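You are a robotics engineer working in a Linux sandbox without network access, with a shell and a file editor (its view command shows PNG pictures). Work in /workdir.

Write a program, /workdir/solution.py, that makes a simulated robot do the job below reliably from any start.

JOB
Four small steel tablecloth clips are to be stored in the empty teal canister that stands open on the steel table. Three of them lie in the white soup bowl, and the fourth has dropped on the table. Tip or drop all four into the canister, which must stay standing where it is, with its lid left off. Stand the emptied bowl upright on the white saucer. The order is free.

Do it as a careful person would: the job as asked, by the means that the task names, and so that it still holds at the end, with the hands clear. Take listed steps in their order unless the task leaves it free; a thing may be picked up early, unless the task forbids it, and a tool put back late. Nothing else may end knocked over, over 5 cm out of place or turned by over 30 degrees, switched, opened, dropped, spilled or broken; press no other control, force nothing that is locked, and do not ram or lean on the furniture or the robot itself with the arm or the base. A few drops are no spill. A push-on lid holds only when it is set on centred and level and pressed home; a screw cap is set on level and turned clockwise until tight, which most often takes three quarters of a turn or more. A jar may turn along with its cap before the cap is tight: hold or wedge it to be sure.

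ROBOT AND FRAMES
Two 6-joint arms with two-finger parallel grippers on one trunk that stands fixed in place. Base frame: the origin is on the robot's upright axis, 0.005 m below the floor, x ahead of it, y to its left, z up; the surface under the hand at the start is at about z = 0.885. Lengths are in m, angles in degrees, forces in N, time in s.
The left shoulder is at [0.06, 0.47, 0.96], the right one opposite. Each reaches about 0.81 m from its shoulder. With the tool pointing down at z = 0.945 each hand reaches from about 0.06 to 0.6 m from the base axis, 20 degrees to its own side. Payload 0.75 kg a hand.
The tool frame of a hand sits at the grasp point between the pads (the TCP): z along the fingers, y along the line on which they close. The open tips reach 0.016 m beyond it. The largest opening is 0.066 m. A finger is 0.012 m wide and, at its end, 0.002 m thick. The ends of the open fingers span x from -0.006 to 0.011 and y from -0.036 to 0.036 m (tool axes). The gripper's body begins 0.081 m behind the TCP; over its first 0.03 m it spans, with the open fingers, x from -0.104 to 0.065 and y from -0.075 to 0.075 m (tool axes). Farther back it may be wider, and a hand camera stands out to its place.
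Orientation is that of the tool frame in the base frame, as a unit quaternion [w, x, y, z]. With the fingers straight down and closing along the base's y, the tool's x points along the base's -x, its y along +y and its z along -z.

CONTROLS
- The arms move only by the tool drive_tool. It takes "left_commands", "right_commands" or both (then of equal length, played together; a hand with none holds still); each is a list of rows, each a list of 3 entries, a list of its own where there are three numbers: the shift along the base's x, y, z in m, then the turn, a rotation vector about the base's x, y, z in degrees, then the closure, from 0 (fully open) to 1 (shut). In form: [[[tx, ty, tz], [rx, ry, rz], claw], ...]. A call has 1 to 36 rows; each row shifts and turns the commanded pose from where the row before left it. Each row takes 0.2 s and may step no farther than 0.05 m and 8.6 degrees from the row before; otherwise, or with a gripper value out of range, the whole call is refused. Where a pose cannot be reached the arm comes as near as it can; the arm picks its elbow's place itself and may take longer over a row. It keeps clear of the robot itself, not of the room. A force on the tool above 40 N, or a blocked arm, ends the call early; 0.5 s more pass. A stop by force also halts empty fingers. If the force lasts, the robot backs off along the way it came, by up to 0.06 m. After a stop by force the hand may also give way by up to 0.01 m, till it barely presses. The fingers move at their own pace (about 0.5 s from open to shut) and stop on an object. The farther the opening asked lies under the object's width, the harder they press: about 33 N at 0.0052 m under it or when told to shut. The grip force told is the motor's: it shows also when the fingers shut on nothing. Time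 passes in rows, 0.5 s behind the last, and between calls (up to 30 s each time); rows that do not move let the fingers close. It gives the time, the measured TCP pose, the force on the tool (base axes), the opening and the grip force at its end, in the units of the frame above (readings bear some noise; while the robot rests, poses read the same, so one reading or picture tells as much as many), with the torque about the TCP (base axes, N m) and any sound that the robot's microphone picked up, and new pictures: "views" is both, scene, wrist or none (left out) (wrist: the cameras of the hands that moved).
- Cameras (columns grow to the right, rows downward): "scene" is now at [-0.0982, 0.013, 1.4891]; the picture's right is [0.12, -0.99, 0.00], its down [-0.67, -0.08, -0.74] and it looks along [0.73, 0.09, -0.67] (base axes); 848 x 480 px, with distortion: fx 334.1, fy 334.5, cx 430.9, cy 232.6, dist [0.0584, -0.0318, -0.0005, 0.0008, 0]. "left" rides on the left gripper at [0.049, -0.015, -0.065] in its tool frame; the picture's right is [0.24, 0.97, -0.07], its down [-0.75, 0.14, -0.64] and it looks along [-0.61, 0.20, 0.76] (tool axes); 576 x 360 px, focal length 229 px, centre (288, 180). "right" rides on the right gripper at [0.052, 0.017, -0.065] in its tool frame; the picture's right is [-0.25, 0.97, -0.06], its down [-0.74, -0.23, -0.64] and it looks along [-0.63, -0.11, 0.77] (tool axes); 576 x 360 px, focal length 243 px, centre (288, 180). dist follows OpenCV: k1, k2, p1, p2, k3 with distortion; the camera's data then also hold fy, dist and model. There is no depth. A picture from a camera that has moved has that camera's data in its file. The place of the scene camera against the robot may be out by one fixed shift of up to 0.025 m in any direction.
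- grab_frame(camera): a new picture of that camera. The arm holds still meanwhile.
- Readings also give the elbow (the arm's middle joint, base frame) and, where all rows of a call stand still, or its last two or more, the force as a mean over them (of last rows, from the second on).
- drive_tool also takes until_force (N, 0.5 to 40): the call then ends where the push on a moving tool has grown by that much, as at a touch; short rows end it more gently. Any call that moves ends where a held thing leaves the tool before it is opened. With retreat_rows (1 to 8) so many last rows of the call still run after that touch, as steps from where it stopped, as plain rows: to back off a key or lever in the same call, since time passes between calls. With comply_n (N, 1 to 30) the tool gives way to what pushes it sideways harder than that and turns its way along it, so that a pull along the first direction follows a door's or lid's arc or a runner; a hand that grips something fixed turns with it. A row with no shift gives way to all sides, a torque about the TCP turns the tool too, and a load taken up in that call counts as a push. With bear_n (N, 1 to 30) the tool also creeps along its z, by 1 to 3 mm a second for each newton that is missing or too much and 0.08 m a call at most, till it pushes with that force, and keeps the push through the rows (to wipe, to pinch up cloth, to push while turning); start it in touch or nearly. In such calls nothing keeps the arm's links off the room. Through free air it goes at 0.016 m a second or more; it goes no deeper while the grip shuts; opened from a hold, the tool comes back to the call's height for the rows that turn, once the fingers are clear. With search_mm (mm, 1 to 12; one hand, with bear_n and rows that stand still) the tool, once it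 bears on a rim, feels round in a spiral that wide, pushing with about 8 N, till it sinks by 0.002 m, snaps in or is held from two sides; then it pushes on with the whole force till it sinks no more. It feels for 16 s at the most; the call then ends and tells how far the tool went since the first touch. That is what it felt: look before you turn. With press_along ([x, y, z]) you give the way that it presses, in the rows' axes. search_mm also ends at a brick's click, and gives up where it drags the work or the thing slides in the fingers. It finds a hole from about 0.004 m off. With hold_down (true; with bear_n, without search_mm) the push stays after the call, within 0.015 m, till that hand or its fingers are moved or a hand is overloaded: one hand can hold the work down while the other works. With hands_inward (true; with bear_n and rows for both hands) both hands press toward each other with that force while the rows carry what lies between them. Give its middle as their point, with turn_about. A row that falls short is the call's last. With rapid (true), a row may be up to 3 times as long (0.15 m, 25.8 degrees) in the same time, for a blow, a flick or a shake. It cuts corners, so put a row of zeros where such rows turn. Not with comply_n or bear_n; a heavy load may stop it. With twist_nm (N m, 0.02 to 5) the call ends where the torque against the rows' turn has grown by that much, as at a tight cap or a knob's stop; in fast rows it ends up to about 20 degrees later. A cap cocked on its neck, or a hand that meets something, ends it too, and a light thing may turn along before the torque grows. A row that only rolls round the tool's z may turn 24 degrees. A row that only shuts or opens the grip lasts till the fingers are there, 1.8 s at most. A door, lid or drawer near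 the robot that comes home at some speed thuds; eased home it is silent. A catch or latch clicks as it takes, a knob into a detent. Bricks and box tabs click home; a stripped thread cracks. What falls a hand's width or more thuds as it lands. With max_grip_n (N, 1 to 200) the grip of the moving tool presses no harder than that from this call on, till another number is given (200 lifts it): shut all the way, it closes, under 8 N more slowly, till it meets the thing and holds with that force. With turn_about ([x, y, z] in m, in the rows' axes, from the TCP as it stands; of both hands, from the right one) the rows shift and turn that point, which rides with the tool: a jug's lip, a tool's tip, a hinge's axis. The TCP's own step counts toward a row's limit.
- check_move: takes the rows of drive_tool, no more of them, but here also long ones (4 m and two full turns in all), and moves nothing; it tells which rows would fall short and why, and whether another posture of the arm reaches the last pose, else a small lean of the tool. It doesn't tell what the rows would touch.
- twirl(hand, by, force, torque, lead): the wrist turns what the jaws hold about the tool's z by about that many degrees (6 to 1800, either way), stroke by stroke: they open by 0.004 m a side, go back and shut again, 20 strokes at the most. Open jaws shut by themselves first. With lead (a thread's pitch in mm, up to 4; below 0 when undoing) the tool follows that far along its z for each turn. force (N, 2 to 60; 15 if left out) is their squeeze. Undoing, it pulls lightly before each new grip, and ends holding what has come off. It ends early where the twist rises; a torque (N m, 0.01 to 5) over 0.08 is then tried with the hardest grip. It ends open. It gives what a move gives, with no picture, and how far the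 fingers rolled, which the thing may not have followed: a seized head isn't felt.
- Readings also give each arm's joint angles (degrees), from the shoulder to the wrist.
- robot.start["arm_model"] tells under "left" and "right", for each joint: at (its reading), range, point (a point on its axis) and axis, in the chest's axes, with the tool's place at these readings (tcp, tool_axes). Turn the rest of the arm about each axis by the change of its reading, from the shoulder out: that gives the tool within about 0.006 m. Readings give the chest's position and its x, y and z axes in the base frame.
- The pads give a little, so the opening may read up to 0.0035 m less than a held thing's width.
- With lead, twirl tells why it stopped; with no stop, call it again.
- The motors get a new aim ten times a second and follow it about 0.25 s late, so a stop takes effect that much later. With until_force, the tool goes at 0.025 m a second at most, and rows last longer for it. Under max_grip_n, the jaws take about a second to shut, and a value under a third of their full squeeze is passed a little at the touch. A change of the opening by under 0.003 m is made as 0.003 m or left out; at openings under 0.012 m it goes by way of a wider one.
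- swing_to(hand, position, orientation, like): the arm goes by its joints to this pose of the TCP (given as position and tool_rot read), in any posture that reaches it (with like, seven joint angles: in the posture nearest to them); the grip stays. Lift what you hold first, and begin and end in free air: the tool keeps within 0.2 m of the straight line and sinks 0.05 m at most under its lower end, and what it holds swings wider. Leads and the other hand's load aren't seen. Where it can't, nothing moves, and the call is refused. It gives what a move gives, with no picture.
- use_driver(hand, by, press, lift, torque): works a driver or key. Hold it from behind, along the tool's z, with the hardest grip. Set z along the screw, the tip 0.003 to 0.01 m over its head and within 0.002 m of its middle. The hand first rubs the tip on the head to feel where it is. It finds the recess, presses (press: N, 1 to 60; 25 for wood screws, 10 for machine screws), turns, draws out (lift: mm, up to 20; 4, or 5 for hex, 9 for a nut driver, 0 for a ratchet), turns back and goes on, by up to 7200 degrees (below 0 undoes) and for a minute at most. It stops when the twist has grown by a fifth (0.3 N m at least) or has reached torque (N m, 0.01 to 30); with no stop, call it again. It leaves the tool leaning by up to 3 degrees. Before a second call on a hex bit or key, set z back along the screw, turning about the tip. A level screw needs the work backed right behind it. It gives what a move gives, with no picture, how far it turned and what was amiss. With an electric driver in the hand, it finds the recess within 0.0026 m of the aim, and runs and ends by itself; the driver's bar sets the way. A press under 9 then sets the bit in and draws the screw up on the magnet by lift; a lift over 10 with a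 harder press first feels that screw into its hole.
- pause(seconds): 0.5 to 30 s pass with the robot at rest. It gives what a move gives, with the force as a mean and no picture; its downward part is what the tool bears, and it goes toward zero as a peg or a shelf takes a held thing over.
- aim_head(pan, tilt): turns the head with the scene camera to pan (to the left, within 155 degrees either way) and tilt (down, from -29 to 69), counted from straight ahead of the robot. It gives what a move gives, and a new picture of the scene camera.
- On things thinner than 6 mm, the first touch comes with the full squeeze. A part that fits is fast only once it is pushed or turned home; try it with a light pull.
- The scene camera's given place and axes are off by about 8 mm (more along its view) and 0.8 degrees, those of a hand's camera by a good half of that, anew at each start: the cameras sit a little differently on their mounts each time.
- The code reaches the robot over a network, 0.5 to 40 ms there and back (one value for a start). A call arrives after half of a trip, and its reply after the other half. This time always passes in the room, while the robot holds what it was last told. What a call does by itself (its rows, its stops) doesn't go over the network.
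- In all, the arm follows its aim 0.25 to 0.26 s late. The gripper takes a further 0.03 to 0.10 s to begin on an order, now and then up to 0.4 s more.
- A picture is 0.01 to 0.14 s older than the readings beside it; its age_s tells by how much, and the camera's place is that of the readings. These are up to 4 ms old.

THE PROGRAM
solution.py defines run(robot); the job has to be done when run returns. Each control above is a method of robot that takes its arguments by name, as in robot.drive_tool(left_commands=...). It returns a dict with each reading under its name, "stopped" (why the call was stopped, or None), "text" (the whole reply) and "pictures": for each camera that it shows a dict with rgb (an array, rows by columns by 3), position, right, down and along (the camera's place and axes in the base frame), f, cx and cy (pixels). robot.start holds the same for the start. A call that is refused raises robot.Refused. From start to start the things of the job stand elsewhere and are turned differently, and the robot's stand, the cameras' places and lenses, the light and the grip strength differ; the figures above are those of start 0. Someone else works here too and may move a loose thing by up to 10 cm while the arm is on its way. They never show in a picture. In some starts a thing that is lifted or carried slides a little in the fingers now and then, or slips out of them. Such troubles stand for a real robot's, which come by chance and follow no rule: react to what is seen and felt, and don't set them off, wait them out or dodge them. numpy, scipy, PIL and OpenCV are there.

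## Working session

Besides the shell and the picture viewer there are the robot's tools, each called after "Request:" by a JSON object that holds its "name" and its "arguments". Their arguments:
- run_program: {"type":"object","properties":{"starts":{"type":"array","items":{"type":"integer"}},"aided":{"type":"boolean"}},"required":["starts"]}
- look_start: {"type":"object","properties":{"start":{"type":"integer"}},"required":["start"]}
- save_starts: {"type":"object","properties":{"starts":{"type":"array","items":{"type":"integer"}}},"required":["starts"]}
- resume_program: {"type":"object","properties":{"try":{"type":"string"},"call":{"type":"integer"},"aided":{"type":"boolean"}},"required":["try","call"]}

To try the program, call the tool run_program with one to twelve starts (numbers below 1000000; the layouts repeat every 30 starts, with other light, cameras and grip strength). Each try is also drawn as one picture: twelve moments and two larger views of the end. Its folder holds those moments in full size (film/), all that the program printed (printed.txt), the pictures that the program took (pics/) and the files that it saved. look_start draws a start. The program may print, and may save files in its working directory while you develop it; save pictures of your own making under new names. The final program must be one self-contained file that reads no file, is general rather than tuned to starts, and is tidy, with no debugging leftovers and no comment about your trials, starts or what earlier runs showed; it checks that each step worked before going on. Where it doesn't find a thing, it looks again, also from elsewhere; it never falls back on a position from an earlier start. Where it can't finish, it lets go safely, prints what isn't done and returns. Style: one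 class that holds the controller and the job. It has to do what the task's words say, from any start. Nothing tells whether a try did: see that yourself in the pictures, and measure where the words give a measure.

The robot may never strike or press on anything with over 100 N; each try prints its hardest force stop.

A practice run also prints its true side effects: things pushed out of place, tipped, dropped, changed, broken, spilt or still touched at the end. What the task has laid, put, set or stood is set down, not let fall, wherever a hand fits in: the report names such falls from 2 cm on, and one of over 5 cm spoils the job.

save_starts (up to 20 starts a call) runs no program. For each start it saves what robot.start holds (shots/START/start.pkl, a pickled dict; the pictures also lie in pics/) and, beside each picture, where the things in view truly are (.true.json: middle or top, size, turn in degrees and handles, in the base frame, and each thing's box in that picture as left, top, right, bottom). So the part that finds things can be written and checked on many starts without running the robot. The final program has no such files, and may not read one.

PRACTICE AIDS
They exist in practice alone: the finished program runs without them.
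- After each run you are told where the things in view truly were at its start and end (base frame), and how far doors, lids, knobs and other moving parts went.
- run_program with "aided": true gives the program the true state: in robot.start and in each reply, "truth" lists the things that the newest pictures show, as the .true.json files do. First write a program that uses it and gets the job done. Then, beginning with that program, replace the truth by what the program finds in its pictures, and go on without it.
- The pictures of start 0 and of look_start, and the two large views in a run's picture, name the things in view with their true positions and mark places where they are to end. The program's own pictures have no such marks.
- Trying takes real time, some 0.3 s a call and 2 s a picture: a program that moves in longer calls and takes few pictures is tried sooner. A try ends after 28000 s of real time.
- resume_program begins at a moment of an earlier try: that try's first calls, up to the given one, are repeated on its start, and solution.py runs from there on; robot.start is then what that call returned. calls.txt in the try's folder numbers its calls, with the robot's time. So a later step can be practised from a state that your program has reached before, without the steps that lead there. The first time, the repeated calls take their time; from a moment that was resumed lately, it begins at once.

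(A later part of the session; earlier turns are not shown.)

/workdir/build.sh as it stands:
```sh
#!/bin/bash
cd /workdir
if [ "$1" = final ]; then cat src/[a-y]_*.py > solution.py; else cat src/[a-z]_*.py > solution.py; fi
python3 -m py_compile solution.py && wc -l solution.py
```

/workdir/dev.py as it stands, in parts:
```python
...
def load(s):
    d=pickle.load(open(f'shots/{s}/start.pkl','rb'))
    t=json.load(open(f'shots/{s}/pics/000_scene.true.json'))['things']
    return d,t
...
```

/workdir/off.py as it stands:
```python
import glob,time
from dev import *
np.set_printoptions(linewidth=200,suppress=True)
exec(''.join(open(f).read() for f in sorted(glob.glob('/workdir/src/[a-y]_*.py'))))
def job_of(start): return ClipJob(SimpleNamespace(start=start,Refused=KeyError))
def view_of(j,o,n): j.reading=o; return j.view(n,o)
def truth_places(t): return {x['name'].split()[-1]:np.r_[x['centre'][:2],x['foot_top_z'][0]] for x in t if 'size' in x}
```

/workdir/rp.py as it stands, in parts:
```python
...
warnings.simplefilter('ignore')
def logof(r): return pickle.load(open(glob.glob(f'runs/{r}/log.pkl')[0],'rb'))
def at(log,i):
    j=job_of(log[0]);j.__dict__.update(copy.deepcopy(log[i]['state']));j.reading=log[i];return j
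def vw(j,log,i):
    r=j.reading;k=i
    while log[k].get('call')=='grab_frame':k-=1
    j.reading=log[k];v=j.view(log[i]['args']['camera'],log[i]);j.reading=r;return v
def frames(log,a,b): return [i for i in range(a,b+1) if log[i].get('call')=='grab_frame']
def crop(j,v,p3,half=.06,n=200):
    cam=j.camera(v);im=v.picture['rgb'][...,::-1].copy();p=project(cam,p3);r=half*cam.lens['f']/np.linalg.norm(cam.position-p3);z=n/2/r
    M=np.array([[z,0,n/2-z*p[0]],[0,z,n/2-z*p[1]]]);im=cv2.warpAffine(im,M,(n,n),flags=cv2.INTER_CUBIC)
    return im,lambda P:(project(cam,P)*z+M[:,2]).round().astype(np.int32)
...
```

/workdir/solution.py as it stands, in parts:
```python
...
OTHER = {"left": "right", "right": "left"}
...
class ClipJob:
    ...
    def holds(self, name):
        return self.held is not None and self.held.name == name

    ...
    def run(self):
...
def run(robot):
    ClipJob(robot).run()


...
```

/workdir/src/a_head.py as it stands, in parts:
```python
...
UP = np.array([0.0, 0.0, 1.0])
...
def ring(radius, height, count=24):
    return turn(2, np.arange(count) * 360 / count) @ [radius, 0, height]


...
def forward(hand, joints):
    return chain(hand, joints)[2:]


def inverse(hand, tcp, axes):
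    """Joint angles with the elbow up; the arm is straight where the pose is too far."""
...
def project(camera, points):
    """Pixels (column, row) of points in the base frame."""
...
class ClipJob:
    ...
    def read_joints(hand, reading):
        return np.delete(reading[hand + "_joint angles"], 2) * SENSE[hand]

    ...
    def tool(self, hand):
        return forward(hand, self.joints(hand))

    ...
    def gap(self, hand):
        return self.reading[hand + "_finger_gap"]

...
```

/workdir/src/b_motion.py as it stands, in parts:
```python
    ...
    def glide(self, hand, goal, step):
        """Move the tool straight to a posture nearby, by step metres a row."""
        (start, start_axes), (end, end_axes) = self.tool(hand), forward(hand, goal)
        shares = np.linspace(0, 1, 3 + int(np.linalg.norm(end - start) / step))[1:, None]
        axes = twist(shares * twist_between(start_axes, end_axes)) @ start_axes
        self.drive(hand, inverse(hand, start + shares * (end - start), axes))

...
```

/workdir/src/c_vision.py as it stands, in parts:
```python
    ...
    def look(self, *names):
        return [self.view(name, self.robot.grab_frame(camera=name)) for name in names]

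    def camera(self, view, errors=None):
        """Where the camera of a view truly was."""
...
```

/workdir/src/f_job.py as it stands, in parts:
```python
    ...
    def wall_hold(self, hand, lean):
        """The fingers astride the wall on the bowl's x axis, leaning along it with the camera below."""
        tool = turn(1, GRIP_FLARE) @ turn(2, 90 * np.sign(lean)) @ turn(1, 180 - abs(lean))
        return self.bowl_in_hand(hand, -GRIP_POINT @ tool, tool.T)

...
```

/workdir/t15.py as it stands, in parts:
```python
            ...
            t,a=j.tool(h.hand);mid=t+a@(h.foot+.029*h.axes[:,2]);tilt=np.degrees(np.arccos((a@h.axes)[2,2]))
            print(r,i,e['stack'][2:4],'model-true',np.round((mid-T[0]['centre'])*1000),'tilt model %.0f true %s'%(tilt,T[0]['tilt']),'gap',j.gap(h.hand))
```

```bash
cd /workdir && python3 rep.py 013 | cut -c1-170 | grep -v 'no free'; echo; awk '/> stand_bowl/{p=1} p' runs/013_start69/trace.txt | cut -c1-150 | head -32; echo;  awk '/> take_bowl/{p=1} /search_table/{p=0} p' runs/013_start81/trace.txt | cut -c1-130 | grep -v 'fit \|travel left\|settle' | head -70
```

```text
013_start64 t 308 Fmax 38 cal ['scene:0.9817,left:0.9752,right:0.9604'] conf .45 .20 - .15 | hold 6 3 | thuds pour pour drop_clip
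     [148]   X look_into RuntimeError("too little of the canister's inside is in view")
013_start66 t 283 Fmax 33 cal ['scene:0.9824,left:0.9225,right:0.9207'] conf .39 | hold 7 6 | thuds pour pour drop_clip
013_start67 t 282 Fmax 29 cal ['scene:0.9908,left:0.9538,right:0.9340'] conf .44 - | hold 4 1 | thuds pour drop_clip
013_start69 t 0 Fmax 36 cal ['scene:0.9658,left:0.9505,right:0.9559'] conf | hold 4 27 14 28 6 2 2 0 1 0 0 0 0 1 1 0 1 0 | thuds pour
     [82]   X stand_bowl RuntimeError('the bowl does not come to rest at the right height')
     [83]   X drive RuntimeError('stopped in row 3 (left hand): the force on the tool passed its limit at 40 N (the readings are from after the stop); the commanded pose 
013_start70 t 271 Fmax 36 cal ['scene:0.9821,left:0.9553,right:0.9330'] conf .42 | hold 2 8 | thuds pour drop_clip
013_start72 t 312 Fmax 31 cal ['scene:0.9686,left:0.9611,right:0.9852'] conf .48 .15 .18 | hold 13 22 20 4 | thuds pour drop_clip
013_start78 t 351 Fmax 40 cal ['scene:0.9782,left:0.9545,right:0.9713'] conf .57 - .16 | hold 4 8 1 1 | thuds pour
     [76]   X drive RuntimeError('stopped in row 2 (right hand): the force on the tool passed its limit at 40 N (the readings are from after the stop); the commanded pose
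     [77]   X drive RuntimeError('stopped in row 5 (right hand): the force on the tool passed its limit at 40 N (the readings are from after the stop); the commanded pose
     [82]   X drive RuntimeError('stopped in row 8 (right hand): the force on the tool passed its limit at 40 N (the readings are from after the stop); the commanded pose
     [83]   X drive RuntimeError('stopped in row 4 (right hand): the force on the tool passed its limit at 40 N (the readings are from after the stop); the commanded pose
     [84]   X drive RuntimeError('stopped in row 18 (right hand): the force on the tool passed its limit at 40 N (the readings are from after the stop); the commanded pos
     [167]   X look_into RuntimeError("too little of the canister's inside is in view")
013_start79 t 305 Fmax 32 cal ['scene:0.9913,left:0.9843,right:0.9718'] conf .51 - .22 - | hold 17 11 | thuds pour
013_start80 t 300 Fmax 28 cal ['scene:0.9643,left:0.9348,right:0.9435'] conf .43 .16 | hold 5 6 | thuds pour drop_clip
013_start81 t 377 Fmax 33 cal ['scene:0.9829,left:0.9707,right:0.9616'] conf .54 .17 | hold 28 48 14 7 | thuds pour pour drop_clip
     [57]   X drive RuntimeError('the bowl slipped out of the fingers')
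     [77]   X drive RuntimeError('the bowl slipped out of the fingers')
013_start83 t 323 Fmax 32 cal ['scene:0.9643,left:0.9772,right:0.9641'] conf .59 - - - | hold 5 0 | thuds pour drop_clip
     [151]   X look_into RuntimeError("too little of the canister's inside is in view")
013_start88 t 364 Fmax 27 cal ['scene:0.9911,left:0.9611,right:0.9403'] conf .51 - - .18 | hold 8 5 2 | thuds pour drop_clip

[68] > stand_bowl
[69]     drive travel left err [-1.8 -0.9 -2.4] [ 0.  -0.5  1.3 -0.6 -1.   0.3] h 0.125 gap 0.004 F 27
[71]    fit bowl [scene,right] <foot=[0.694, 0.247, 0.981] in_view=106 support=0.4623>
[71]    fit bowl [scene,right] <foot=[0.675, 0.252, 0.978] in_view=99 support=0.5556>
[71]    check_hold 0.0274 0.1s
[71]    fit saucer [scene,right] <foot=[0.719, 0.248, 0.882] in_view=84 support=0.9762>
[71]    follow 0.0017 0.0s
[72]     drive travel left err [1.1 0.1 7.6] [ 0.1 -0.4 -0.7 -0.6  0.2  0.6] h 0.123 gap 0.004 F 5
[74]    fit bowl [scene,right] <foot=[0.69, 0.256, 0.983] in_view=91 support=0.5275>
[74]    fit bowl [scene,right] <foot=[0.69, 0.257, 0.98] in_view=87 support=0.5172>
[74]    check_hold 0.0146 0.1s
[74]    fit saucer [scene,right] <foot=[0.719, 0.249, 0.882] in_view=82 support=1.0000>
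[74]    follow 0.0001 0.0s
[75]     drive travel left err [-0.6  0.  -7.9] [-0.   0.6  0.1 -0.1  0.1  0.3] h 0.097 gap 0.004 F 26
[76]     drive glide left err [ 2.5  0.4 13.4] [ 0.1 -1.  -0.2  0.5 -0.4 -0.5] h 0.068 gap 0.004 F 24
[77]     drive settle left err [ 3.1  2.  10.8] [ 0.2 -0.6 -0.5  0.6 -0.1 -1.1] h 0.066 gap 0.004 F 22
[78]     drive settle left err [ 3.2  2.8 10.5] [ 0.3 -0.6 -0.5  0.4 -0.1 -0.4] h 0.065 gap 0.0042 F 14
[79]     drive settle left err [2.7 3.2 9.3] [ 0.3 -0.6 -0.3  0.5 -0.1 -0.4] h 0.064 gap 0.0044 F 29
[80]     drive settle left err [2.5 4.2 8.1] [ 0.4 -0.5 -0.4  0.2  0.1  0.5] h 0.063 gap 0.0049 F 25
[81]     drive glide left err [ 7.1  1.1 31.8] [ 0.2 -1.5 -2.2  0.2  0.8  1.2] h 0.062 gap 0.004 F 36
[82]     drive glide left err [4.5 2.9 4.7] [ 0.3 -0.1 -0.1  1.2 -0.9 -1.2] h 0.059 gap 0.0052 F 36
[82]   X stand_bowl RuntimeError('the bowl does not come to rest at the right height')
[82] > stand_bowl
[83]    ! stopped in row 3 (left hand): the force on the tool passed its limit at 40 N (the readings are from after the stop); the commanded pose is n
[83]   X drive RuntimeError('stopped in row 3 (left hand): the force on the tool passed its limit at 40 N (the readings are from after the stop); the 
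[83]   X stand_bowl RuntimeError('stopped in row 3 (left hand): the force on the tool passed its limit at 40 N (the readings are from after the stop);
[83] > stand_bowl
[84]     drive travel left err [ 7.5  2.8 15. ] [ 0.5  0.  -2.2  0.1  0.1  0.5] h 0.120 gap 0.004 F 29
[86]    fit bowl [scene,right] <foot=[0.684, 0.249, 0.991] in_view=72 support=0.5972>
[86]    check_hold 0.0289 0.0s
[86]    fit saucer [scene,right] <foot=[0.719, 0.249, 0.882] in_view=95 support=0.9263>
[86]    follow 0.0002 0.0s

[40] > take_bowl
[40]    plan_bowl [<hand=right foot=[0.029, 0.041, 0.051]>,[arr(3, 6),arr(3, 6),arr(10, 6)]] 0.1s
[42]    grip ('right', 0.03) 0.03 0.0
[43]     drive travel right err [-0.7 -0.8  2.8] [-0.  -0.3 -0.2 -0.4  0.5  0.3] h 0.109 gap 0.03 F 6
[45]    follow 0.0020 0.0s
[46]     drive glide right err [-0.2  0.1 -1.6] [ 0.2  0.1  0.1 -0.4 -0.2  0.2] h 0.075 gap 0.03 F 7
[47]     drive glide right err [-0.8 -0.1 -0.8] [-0.2  0.1  0.1  0.6  0.3 -0.6] h 0.043 gap 0.03 F 14
[48]    grip ('right', 0) 0.0071 33.2
[49]     drive glide right err [-0.4  0.3 -2.3] [ 0.1  0.2  0.2 -0.  -0.3 -0. ] h 0.067 gap 0.0071 F 15
[50]     drive glide right err [ 0.1 -1.6 -1.9] [-0.3  0.1  0.2  0.2 -0.  -0.3] h 0.117 gap 0.0039 F 14
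[50] > pour
[51]     drive travel right err [0.4 0.9 2.6] [ 0.2 -0.1 -0.3 -0.4 -0.1  0.2] h 0.220 gap 0.0039 F 23
[53]    check_hold 0.0281 0.2s
[53]    follow 0.0001 0.0s
[54]     drive travel right err [-0.3 -1.6  1. ] [-0.2 -0.2  0.1  0.3  0.2  0.2] h 0.228 gap 0.0041 F 28
[56]    check_hold 0.0488 0.1s
[56]    follow 0.0000 0.0s
[57]    ! stopped in row 10 (right hand): the held thing left the tool; the commanded pose is now the measured one ['heard: thud']
[57]   X drive RuntimeError('the bowl slipped out of the fingers')
[57]   X pour RuntimeError('the bowl slipped out of the fingers')
[57] > let_go
[58]    grip ('right', 0.02) 0.02 0.1
[59]    grip ('left', 0.066) 0.0659 0.2
[60]     drive travel right err [-1.4  0.1  9.1] [ 0.2 -0.  -1.9 -0.3  0.9 -0.9] h 0.326 gap 0.02 F 6
[61]    grip ('right', 0.066) 0.0657 0.1
[62]    follow 0.0533 0.2s
[63]     drive travel right err [-1.4  0.3  2.8] [ 0.2 -0.5  0.2 -0.1 -0.   0.4] h 0.132 gap 0.0657 F 21
[65]    follow 0.0006 0.0s
[65]    grip ('left', 0.066) 0.0659 0.1
[66]     drive travel right err [ 1.1 -0.6 -2.3] [-0.4  0.1  0.4  0.3 -0.4 -0.5] h 0.315 gap 0.0657 F 16
[66]    grip ('right', 0.066) 0.0657 0.0
[66]    look_into arr(1088, 3) 0.2s
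[66] > take_bowl
[66]    plan_bowl [<hand=right foot=[0.036, 0.041, 0.046]>,[arr(3, 6),arr(3, 6),arr(10, 6)]] 0.1s
[68]    grip ('right', 0.03) 0.0295 0.0
[69]     drive travel right err [1.  0.7 2.7] [ 0.   0.2 -0.8  0.1  0.4  0.7] h 0.103 gap 0.0295 F 26
[71]    follow 0.0013 0.0s
[72]     drive glide right err [ 0.6 -1.  -3.9] [-0.1  0.5 -0.1 -0.   0.1 -0.1] h 0.070 gap 0.0295 F 19
[74]     drive glide right err [ 0.9 -0.7  2.5] [-0.1 -0.5  0.2 -0.1 -0.4 -0. ] h 0.047 gap 0.0295 F 6
[75]    grip ('right', 0) 0.005 33.2
[76]     drive glide right err [-0.9  0.5 -2.9] [ 0.   0.4 -0.1  0.2  0.2 -0. ] h 0.066 gap 0.0039 F 13
[77]    ! stopped in row 7 (right hand): the held thing left the tool; the commanded pose is now the measured one []
[77]   X drive RuntimeError('the bowl slipped out of the fingers')
[77]   X take_bowl RuntimeError('the bowl slipped out of the fingers')
[77] > let_go
[78]    grip ('right', 0.02) 0.02 0.1
[79]     drive lift right err [2.1 1.  3.6] [ 0.   0.3 -1.1  0.   0.4  0.2] h 0.128 gap 0.02 F 9
[80]    grip ('left', 0.066) 0.0659 0.0
[81]     drive travel right err [-0.2 -0.4  8.7] [ 0.3  0.5 -2.3 -0.6  1.3 -0.4] h 0.326 gap 0.02 F 18
[82]    grip ('right', 0.066) 0.0655 0.0
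[83]    follow 0.0156 0.0s
[84]     drive travel right err [ 1.2  2.1 -1.3] [ 0.2  0.1 -0.1 -0.3 -0.6  0.1] h 0.158 gap 0.0655 F 20
[86]    follow 0.0006 0.0s
[86]    grip ('left', 0.066) 0.0659 0.1
[87]     drive travel right err [-2.8 -2.4 -0.8] [-0.6 -0.4  0.5  0.   0.1 -0.7] h 0.316 gap 0.0655 F 18
[87]    grip ('right', 0.066) 0.0655 0.0
[87]    look_into arr(1519, 3) 0.2s
[87] > take_bowl
[87]    plan_bowl [<hand=right foot=[0.029, -0.041, 0.051]>,[arr(3, 6),arr(3, 6),arr(10, 6)]] 0.1s
[89]    grip ('right', 0.03) 0.0295 0.2
[90]     drive travel right err [ 1.7 -0.   3.3] [-0.2  0.1 -0.8 -0.1  0.7 -0.2] h 0.109 gap 0.0295 F 7
[92]    follow 0.0008 0.0s
[93]     drive glide right err [ 0.3 -0.   0.2] [-0.1 -0.1  0.2  0.3 -0.4 -0.1] h 0.077 gap 0.0295 F 6
[94]     drive glide right err [-0.7  0.7 -1.4] [ 0.2  0.2  0.  -0.  -0.1  0. ] h 0.043 gap 0.0295 F 7
[95]    grip ('right', 0) 0.0052 32.7
[96]     drive glide right err [-0.4 -0.8 -2.2] [-0.1  0.3 -0.   0.   0.4  0. ] h 0.067 gap 0.005 F 15
[97]     drive glide right err [ 2.3 -0.   2. ] [-0.1  0.1 -0.4 -0.1  0.1  0.4] h 0.121 gap 0.005 F 18
[97] > pour
[98]     drive travel right err [-0.9  0.9  1.8] [ 0.   0.  -0.4  0.3  0.1 -0.3] h 0.219 gap 0.005 F 16
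[100]    check_hold 0.0149 0.0s
```

View /workdir/runs/013_start69/film.png

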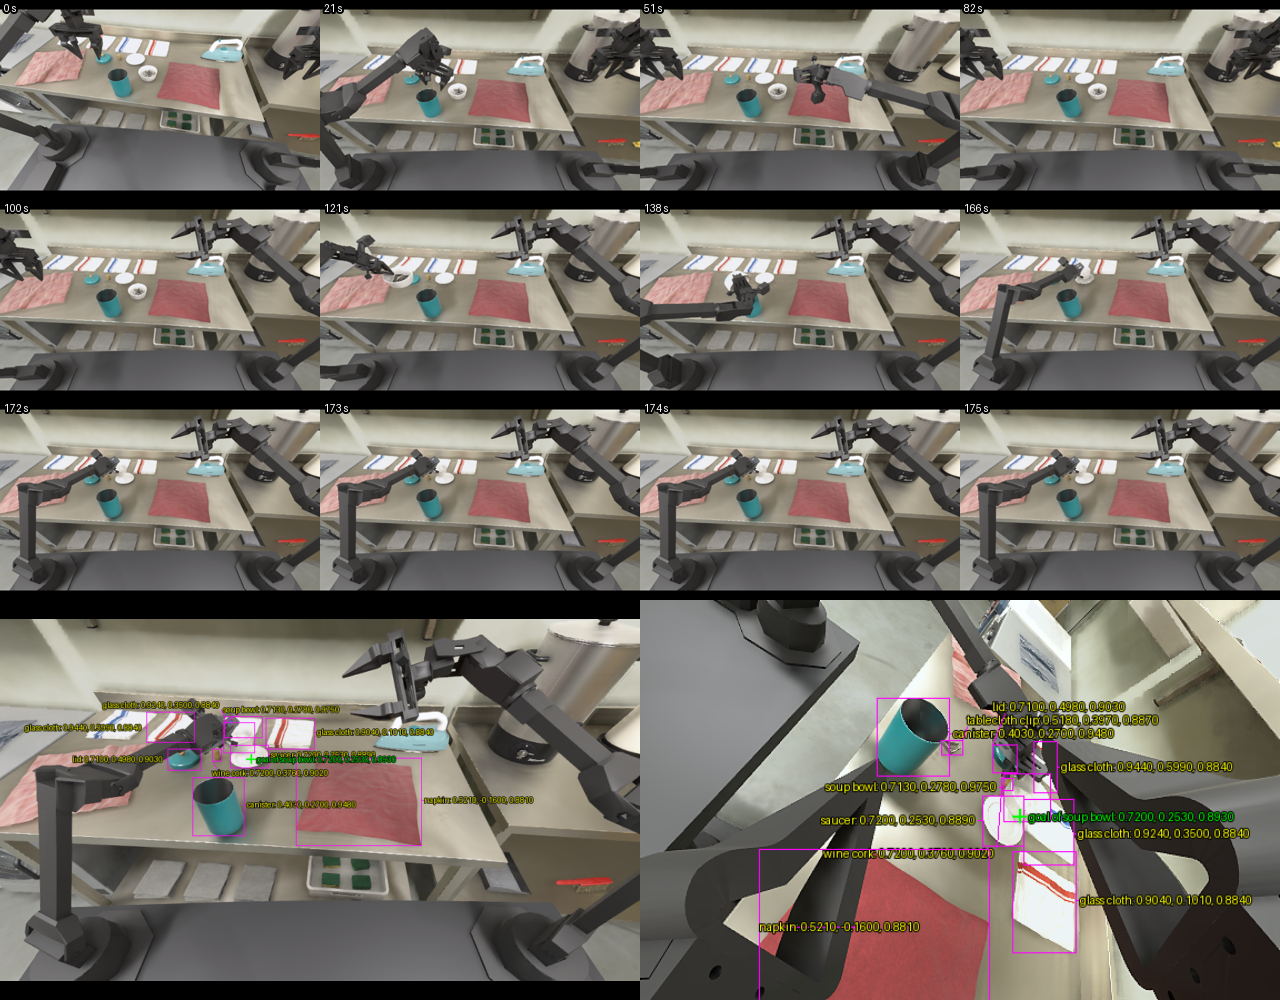

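```bash
cd /workdir && cat > hold.py <<'E'
from rp import *
ims=[]
for r in sys.argv[1:]:
    log=logof(r);n=0
    for i,e in enumerate(log):
        st=e.get('state')
        if not(st and st['held'] and st['held'].name=='bowl'): continue
        if e.get('call')=='grab_frame' and e['args']['camera']=='scene' and n<6:
            j=at(log,i);k=i;n+=1
            while log[k].get('call')=='grab_frame':k-=1
            j.reading=log[k];h=j.held;tcp,tool=j.tool(h.hand);fr=frames(log,i,i+1);h2=log[fr[-1]+1]['state']['held'] or h
            row=[]
            for m in fr:
                im,pr=crop(j,vw(j,log,m),tcp+tool@h.middle,.1,220)
                for x,c in((h,(0,255,0)),(h2,(0,0,255))):
                    for p in pr(tcp+(x.foot+ring(.062,.055,40)@x.axes.T)@tool.T): cv2.circle(im,tuple(map(int,p)),1,c,-1)
                row.append(im)
            cv2.putText(row[0],f'{r[9:]} [{i}] {j.gap(h.hand)}',(2,12),0,.45,(255,0,0))
            ims.append(np.hstack(row+[row[0]*0]*(2-len(row))))
ims+=[ims[0]*0]*(-len(ims)%3)
cv2.imwrite('v/a.png',np.vstack([np.hstack(ims[k:k+3]) for k in range(0,len(ims),3)]))
E
python3 hold.py 013_start69 013_start81 013_start72 013_start79
```

```text
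(no output)
```

View /workdir/v/a.png

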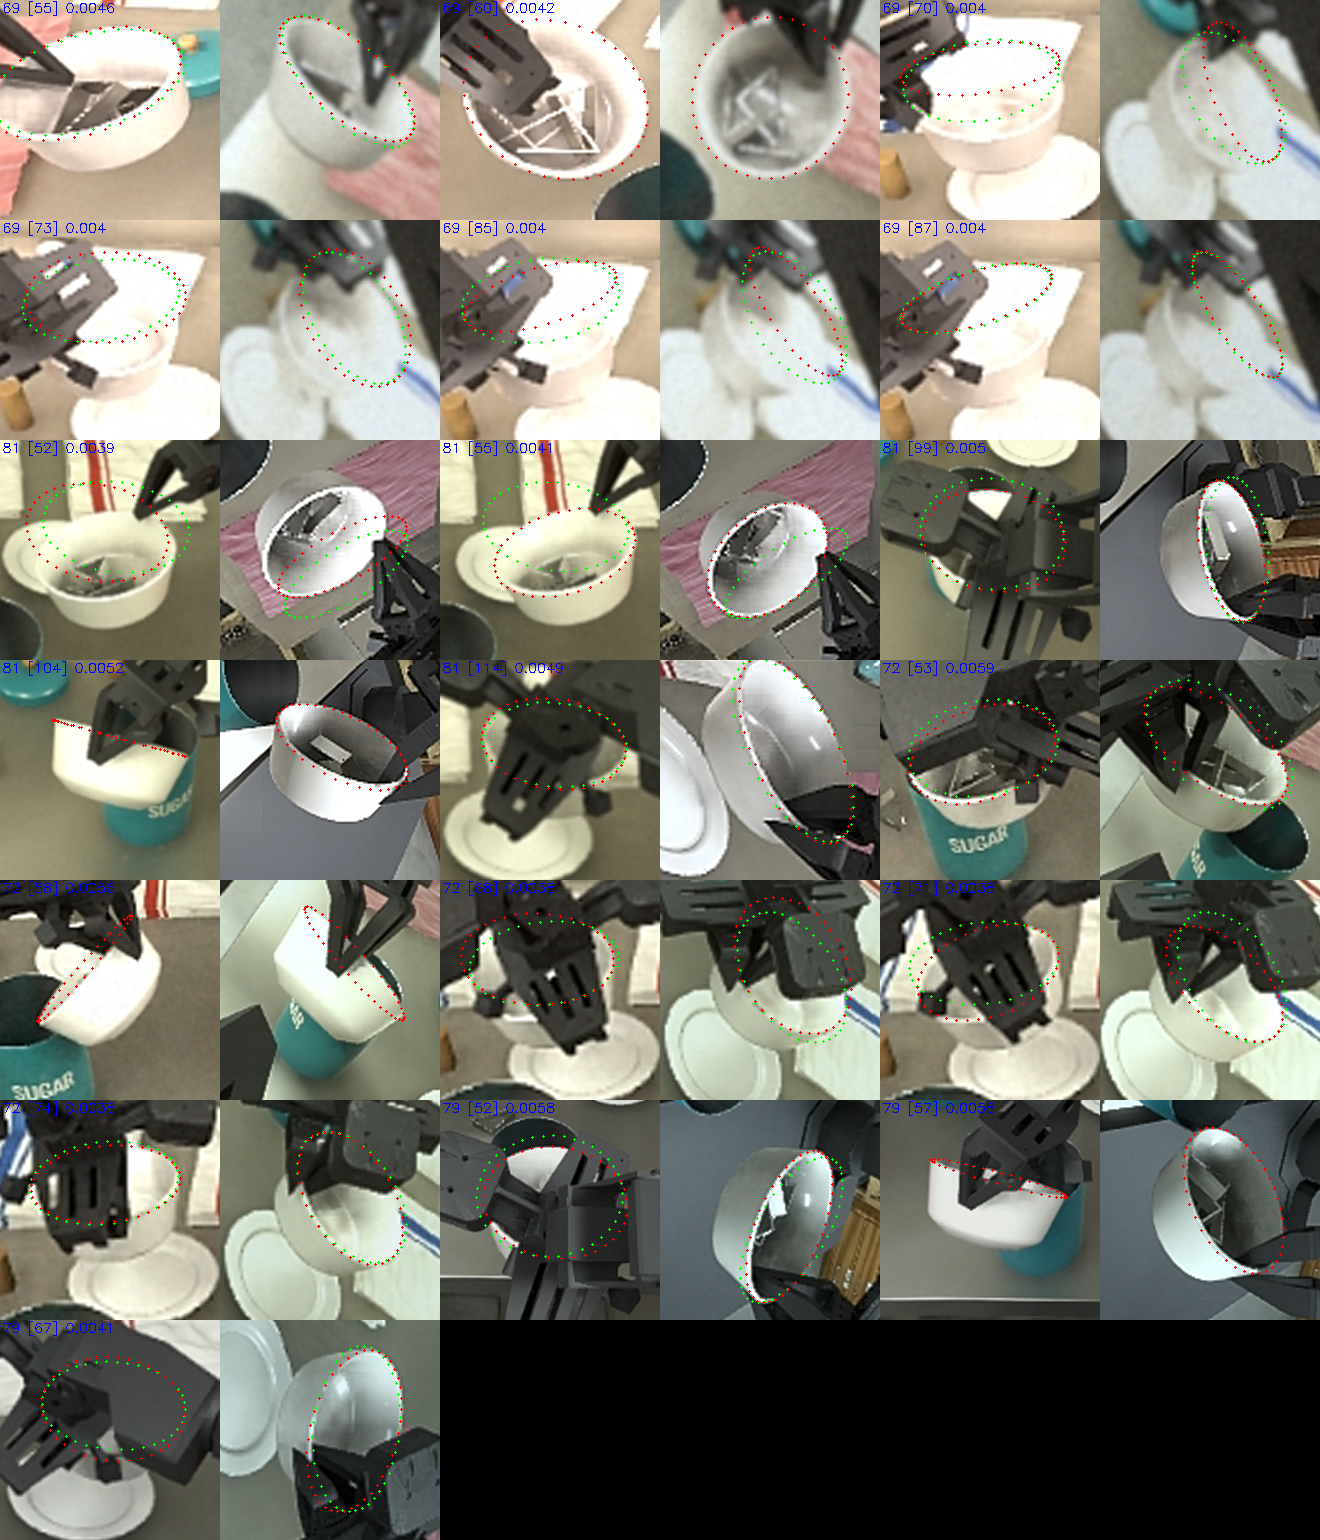

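```bash
cd /workdir && cat res.py && python3 res.py 013_start81 48 <<'E'
held=job.held=job.wall_hold('right',-38) if job.wall_hold('right',-38).foot[1]>0 else job.wall_hold('right',38)
job.look('right')
t,a=job.tool('right')
for dz in (.012,.025,.04,.055,.075):
    job.glide('right',inverse('right',t+dz*UP,a),.005)
    job.look('right','scene','left')
E
```

```text
# res.py RUN CALL < snippet (body using job, spy)
from rp import *
import base64,os,textwrap
r,i=sys.argv[1],int(sys.argv[2]);log=logof(r);j=at(log,i);nxt=next((e for e in log[i+1:] if e["call"]=="drive_tool"),log[-1])['state']
st=dict(log[i]['state']);st.update({k:nxt[k] for k in('held','places','bowl_full','dropped','hands')})
if 'leads' not in st: st['leads']={h:j.lead(h,j.joints(h)) for h in SHOULDER}
st['mounts']=copy.deepcopy(j.mounts)
for m in st['mounts'].values(): m.lens=dict(m.lens,rgb=np.zeros(m.lens['rgb'].shape[:2]+(0,)))
os.system('./build.sh >/dev/null')
s=open('solution.py').read().replace('        self.mounts = {}\n        for hand in SHOULDER:','        for hand in ():')
s+='\nimport base64\ndef main(job, spy):\n    job.__dict__.update(pickle.loads(base64.b64decode(%r)))\n'%base64.b64encode(pickle.dumps(st))+textwrap.indent(sys.stdin.read(),'    ')
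open('solution.py','w').write(s)
```

Request:
{"name": "resume_program", "arguments": {"try": "013_start81", "call": 48, "aided": true}}

```text
start 81: the program ran to its end; ended at 106 s after 10 calls; force stops 0; side effects: none; picture: runs/014_start81/film.png
truly, at the start (base frame, m): tablecloth clip middle [0.448, -0.2, 0.911], turned -161.0 degrees; canister middle [0.35, 0.004, 0.952], turned -55.0 degrees; tablecloth clip middle [0.436, -0.198, 0.902], turned -64.0 degrees; tablecloth clip middle [0.43, -0.206, 0.899], turned -57.0 degrees; tablecloth clip middle [0.419, 0.22, 0.891], turned 21.0 degrees; soup bowl middle [0.436, -0.205, 0.913], turned -91.0 degrees; saucer middle [0.599, -0.094, 0.892], turned -85.0 degrees; stained napkin middle [0.453, 0.474, 0.886], its own corners [[0.229, 0.58, 0.885], [0.341, 0.252, 0.885], [0.677, 0.365, 0.885], [0.565, 0.699, 0.886]], 99% lying open
truly, at the end (base frame, m): tablecloth clip middle [0.44, -0.203, 0.91], turned -163.0 degrees; canister middle [0.35, 0.004, 0.952], turned -55.0 degrees; tablecloth clip middle [0.426, -0.2, 0.902], turned -66.0 degrees; tablecloth clip middle [0.42, -0.208, 0.899], turned -60.0 degrees; tablecloth clip middle [0.419, 0.22, 0.891], turned 21.0 degrees; soup bowl middle [0.428, -0.208, 0.913], turned -93.0 degrees; saucer middle [0.599, -0.094, 0.892], turned -85.0 degrees; napkin middle [0.436, -0.496, 0.885], its own corners [[0.269, -0.291, 0.887], [0.236, -0.653, 0.885], [0.594, -0.693, 0.885], [0.628, -0.331, 0.886]], 100% lying open; wine cork middle [0.6, 0.052, 0.905], turned -91.0 degrees; glass cloth middle [0.802, -0.212, 0.887], its own corners [[0.692, -0.119, 0.885], [0.691, -0.126, 0.887], [0.699, -0.124, 0.889], [0.701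, -0.121, 0.891]], 26% lying open; stained napkin middle [0.453, 0.474, 0.886], its own corners [[0.229, 0.58, 0.885], [0.341, 0.252, 0.885], [0.677, 0.365, 0.885], [0.565, 0.699, 0.886]], 99% lying open; lid middle [0.582, 0.172, 0.906], turned -91.0 degrees; glass cloth middle [0.806, 0.038, 0.887], its own corners [[0.696, 0.131, 0.885], [0.695, 0.124, 0.887], [0.703, 0.126, 0.889], [0.706, 0.129, 0.891]], 26% lying open
      ~~~~^^^^^^^^^^
  File "solution.py", line 1453, in main
    job.glide('right',inverse('right',t+dz*UP,a),.005)
    ~~~~~~~~~^^^^^^^^^^^^^^^^^^^^^^^^^^^^^^^^^^^^^^^^^
  File "solution.py", line 391, in glide
    self.drive(hand, inverse(hand, start + shares * (end - start), axes))
    ~~~~~~~~~~^^^^^^^^^^^^^^^^^^^^^^^^^^^^^^^^^^^^^^^^^^^^^^^^^^^^^^^^^^^
  File "solution.py", line 1427, in g
    try: r = f(*a, **k)
             ~^^^^^^^^^
  File "solution.py", line 350, in drive
    self.send(hand, rows)
    ~~~~~~~~~^^^^^^^^^^^^
  File "solution.py", line 360, in send
    raise RuntimeError(f"the {held.name} slipped out of the fingers")
RuntimeError: the bowl slipped out of the fingers
```

```bash
cd /workdir && head -8 runs/014_start81/trace.txt | cut -c1-150; cat > own.py <<'E'
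from rp import *
ims=[]
for r in sys.argv[1:]:
    log=logof(r)
    for i,e in enumerate(log):
        st=e.get('state')
        if not(st and st['held'] and st['held'].name=='bowl'): continue
        if e.get('call')=='grab_frame' and e['args']['camera']==st['held'].hand:
            j=at(log,i);k=i
            while log[k].get('call')=='grab_frame':k-=1
            j.reading=log[k];h=j.held;tcp,tool=j.tool(h.hand);v=vw(j,log,i);im=v.picture['rgb'][...,::-1].copy()
            T=[x for x in e.get('truth',[]) if 'bowl' in x['name']]
            if T: print(r,i,'model-true',np.round((tcp+tool@(h.foot+.029*h.axes[:,2])-T[0]['centre'])*1000),T[0]['tilt'])
            for rr,hh in((.062,.056),(.052,.013)):
                for p in project(j.camera(v),tcp+(h.foot+ring(rr,hh,60)@h.axes.T)@tool.T): cv2.circle(im,tuple(map(int,np.clip(p,-999,999))),2,(0,0,255),-1)
            cv2.putText(im,f'{r[9:]} [{i}] {j.gap(h.hand)}',(2,12),0,.5,(255,0,0));ims.append(im)
ims+=[ims[0]*0]*(-len(ims)%2)
cv2.imwrite('v/a.png',np.vstack([np.hstack(ims[k:k+2]) for k in range(0,len(ims),2)]))
E
python3 - <<'E'
s=open('/workdir/rp.py').read()
s=s.replace("def logof(r): return pickle.load(open(glob.glob(f'runs/{r}/log.pkl')[0],'rb'))","""def logof(r):
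    log=pickle.load(open(glob.glob(f'runs/{r}/log.pkl')[0],'rb'))
    if 'left' not in (log[0].get('pictures') or {}):
        first=pickle.load(open(sorted(glob.glob('runs/*_'+r.split('_')[1]+'/log.pkl'))[0],'rb'));log[0]['first']=first[0]
    return log""").replace("j=job_of(log[0]);","j=job_of(log[0].get('first',log[0]));")
open('/workdir/rp.py','w').write(s)
E
python3 own.py 014_start81
```

```text
[2]     drive glide right err [-0.9 -0.4 -2. ] [ 0.1  0.1  0.1 -0.4 -0.1  0.2] h 0.054 gap 0.0071 F 14
[6]     drive glide right err [0.4 1.  0.3] [ 0.1  0.1 -0.1  0.1 -0.1  0.3] h 0.069 gap 0.0071 F 16
[10]    ! stopped in row 4 (right hand): the held thing left the tool; the commanded pose is now the measured one []
[10]   X drive RuntimeError('the bowl slipped out of the fingers')
[10] Traceback (most recent call last):
  File "solution.py", line 1442, in run
    try: main(job, spy)
         ~~~~^^^^^^^^^^
014_start81 1 model-true [-6. -3. -0.] 0
014_start81 3 model-true [-6. -3.  1.] 0
014_start81 7 model-true [-7. -3.  0.] 1
```

View /workdir/v/a.png

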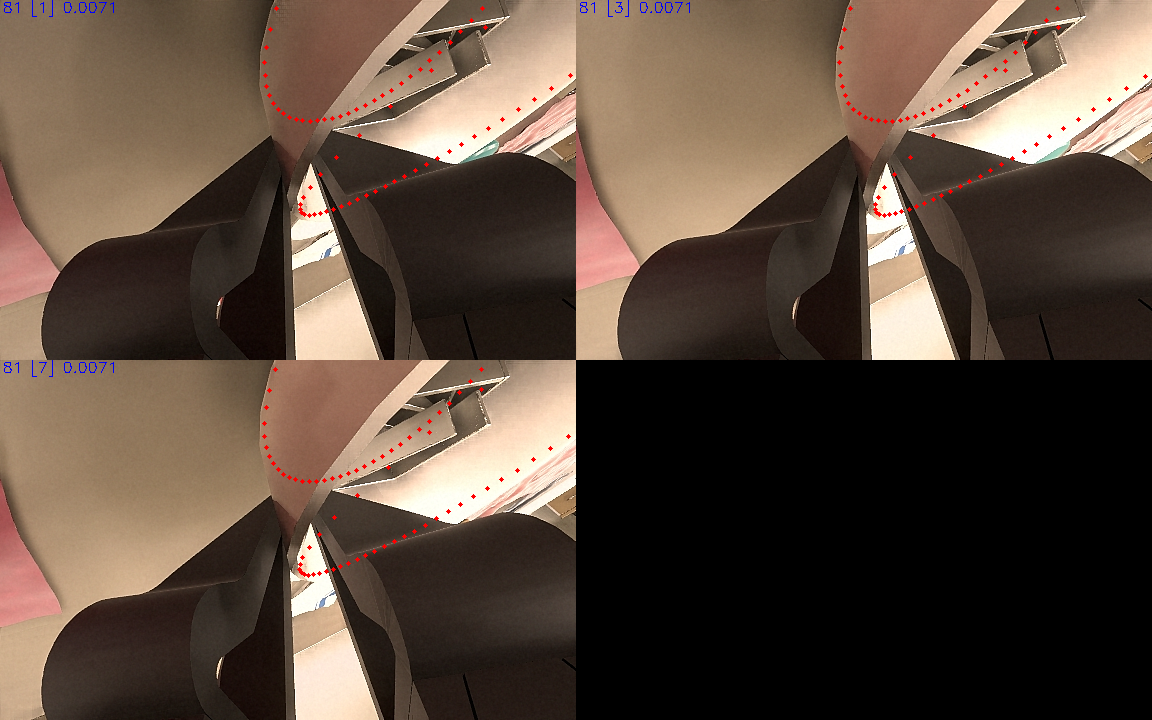

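```bash
cd /workdir && cat > gaps.py <<'E'
from rp import *
import re
for a in sys.argv[1:]:
  for r in sorted(glob.glob(f'runs/{a}*/log.pkl'),key=lambda s:int(re.search(r'start(\d+)',s).group(1))):
    r=r.split('/')[1];log=logof(r);j=job_of(log[0]);out=[];last=None
    for i,e in enumerate(log):
        st=e.get('state')
        if e.get('call')!='drive_tool': continue
        h=st['held']
        if not h: last=None;continue
        g=e[h.hand+'_finger_gap']*1000;q=j.read_joints(h.hand,e)+st['errors'][h.hand][:6];tilt=np.degrees(np.arccos((forward(h.hand,q)[1]@h.axes)[2,2]))
        if last is None: out.append('| %s%s F%.0f %.1f'%(h.name[0],int(np.degrees(np.arcsin(h.axes[2,1])).round()) if h.name=='bowl' else '',e[h.hand+'_grasp_force'],g));last=g
        if abs(g-last)>.45: out.append('%s%.0f:%.1f'%(e['stack'][3][:2]+e['stack'][-3][:2],tilt,g));last=g
    print(r,*out)
E
python3 gaps.py 006 007 012 013
```

```text
006_start1 | b-20 F34 6.2 | c F33 0.8
006_start2 | b30 F33 4.0 | c F33 0.8
006_start4 | b-38 F32 7.3 popo50:6.4 | c F34 0.8
006_start10 | b38 F33 7.8 | c F33 0.9
006_start22 | b38 F30 7.8 popo2:7.2 | c F30 1.0
006_start29 | b46 F26 7.8 popo49:7.2 popo80:6.7 sttr2:6.1 | c F26 0.9
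007_start33 | b30 F33 5.7 | c F33 0.9
007_start36 | b-20 F34 5.0 | c F33 0.7
007_start37 | b30 F33 6.2 | c F33 0.6
007_start38 | b-20 F33 6.0 | c F34 0.9
007_start39 | b-38 F20 5.3 popo50:4.6 | c F20 1.1
007_start41 | b30 F33 4.3 | c F33 0.7
007_start42 | b20 F33 5.6 | c F33 0.8
007_start43 | b30 F30 5.3 | c F29 0.9
007_start44 | b-30 F33 6.2 | b-30 F33 7.3 | b-30 F33 4.1 | b-30 F33 4.9 | c F33 0.8
007_start45 | b38 F23 6.2 | c F23 1.1
007_start46 | b30 F29 5.9 | c F29 0.8
007_start47 | b38 F26 7.8 potr8:7.3 | b30 F26 7.0 | c F26 1.1
012_start1 | b-20 F33 6.2 | c F33 0.8 drgl1:1.3 | c F33 0.8
012_start4 | b38 F33 7.6 | b-20 F33 6.4 | c F33 0.8
012_start10 | b38 F33 7.8 | b30 F33 7.2 | c F33 0.9
012_start22 | b38 F30 6.0 popo135:5.4 popo5:4.2 | c F30 1.0 | c F30 1.0
012_start23 | b-38 F26 8.0
012_start28 | b-20 F33 4.1 | b30 F33 6.2 stgl0:5.5 | c F34 1.0
012_start44 | b-30 F33 6.2 | c F33 0.8
012_start47 | b-20 F26 4.6 | b30 F26 6.2 | c F26 1.1
013_start64 | b-38 F25 6.2 | c F25 1.2
013_start66 | b-20 F32 4.7 | c F33 0.8
013_start67 | b30 F28 4.6 | c F28 0.8
013_start69 | b-38 F30 5.0 popo50:4.2 stse1:4.9 stgl3:4.0 stgl2:5.2 sttr1:4.0
013_start70 | b38 F29 8.0 popo135:7.3 | c F29 0.8
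013_start72 | b20 F32 5.9 popo65:5.3 popo115:4.6 popo0:3.8 | c F32 1.0
013_start78 | b38 F31 6.6 popo65:5.7 sttr1:5.0 | c F31 1.0
013_start79 | b-30 F29 5.8 popo65:4.9 popo0:4.1 | c F30 0.9
013_start80 | b38 F32 7.8 | c F33 1.0
013_start81 | b30 F33 7.1 segl0:3.9 potr1:0.0 | b38 F32 3.9 segl0:0.0 | b-30 F33 5.0 | c F32 0.8
013_start83 | b-38 F34 7.6 popo5:7.1 | c F33 0.7
013_start88 | b20 F33 3.8 | b30 F33 6.5 | c F34 1.0
```

```bash
cd /workdir && python3 - <<'E'
from rp import *
log=logof('014_start81');print([x for x in log[7]['truth'] if 'bowl' in x['name']]);print(log[10]['text'][:900])
E
./build.sh; cat >> solution.py <<'E'
def main(job, spy):
    d = job.drive; sb = job.set_down
    def drive(hand, path):
        d(hand, path)
        if job.holds('bowl') and 'settle' not in spy.log[-1]['stack']: job.look('scene', OTHER[hand], hand)
    def stop(path):
        job.drive = d
        sb(path); raise KeyError
    job.drive = drive; job.set_down = stop
    try: job.run()
    except KeyError: pass
E
```

```text
[{'name': 'soup bowl', 'centre': [0.438, -0.205, 0.939], 'size': [0.124, 0.118, 0.058], 'yaw': -91.0, 'tilt': 1, 'foot_top_z': [0.909, 0.968]}]
t: 105.5
left_position: [0.3812, 0.3169, 1.2731]
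left_tool_rot: [0.271, 0.864, 0.421, 0.062]
left_ft_force: [-4.0, -0.8, -4.6]
left_wrist_torque: [-0.05, -0.31, 0.19]
left_finger_gap: 0.0659
left_grasp_force: 0.1
left_joint angles: [15.4, -7.2, 0.0, 61.1, 18.3, 98.5, -105.5]
left_elbow: [0.0801, 0.4641, 1.2651]
right_position: [0.4692, -0.246, 0.9741]
right_tool_rot: [0.207, -0.285, 0.911, 0.216]
right_ft_force: [-5.4, -1.2, -2.4]
right_wrist_torque: [0.03, -0.2, -0.15]
right_finger_gap: 0.0
right_grasp_force: 26.3
right_joint angles: [18.8, 7.9, 0.0, 103.8, 33.2, 47.3, -34.4]
right_elbow: [0.1551, -0.438, 1.2489]
right joints allow a turn about the tool's z of: [210.0, -140.0]
chest position: [-0.0, -0.0, 0.9599]
chest axes: [[1.0, 0.0, 0.0], [0.0, 1.0, 0.0], [0.0, 0.0, 1.0]]
head pan, tilt: [0.0, 45.0]
stopped in row 4 (right hand): the held thing left the tool; the commanded pose is n
1445 solution.py
```

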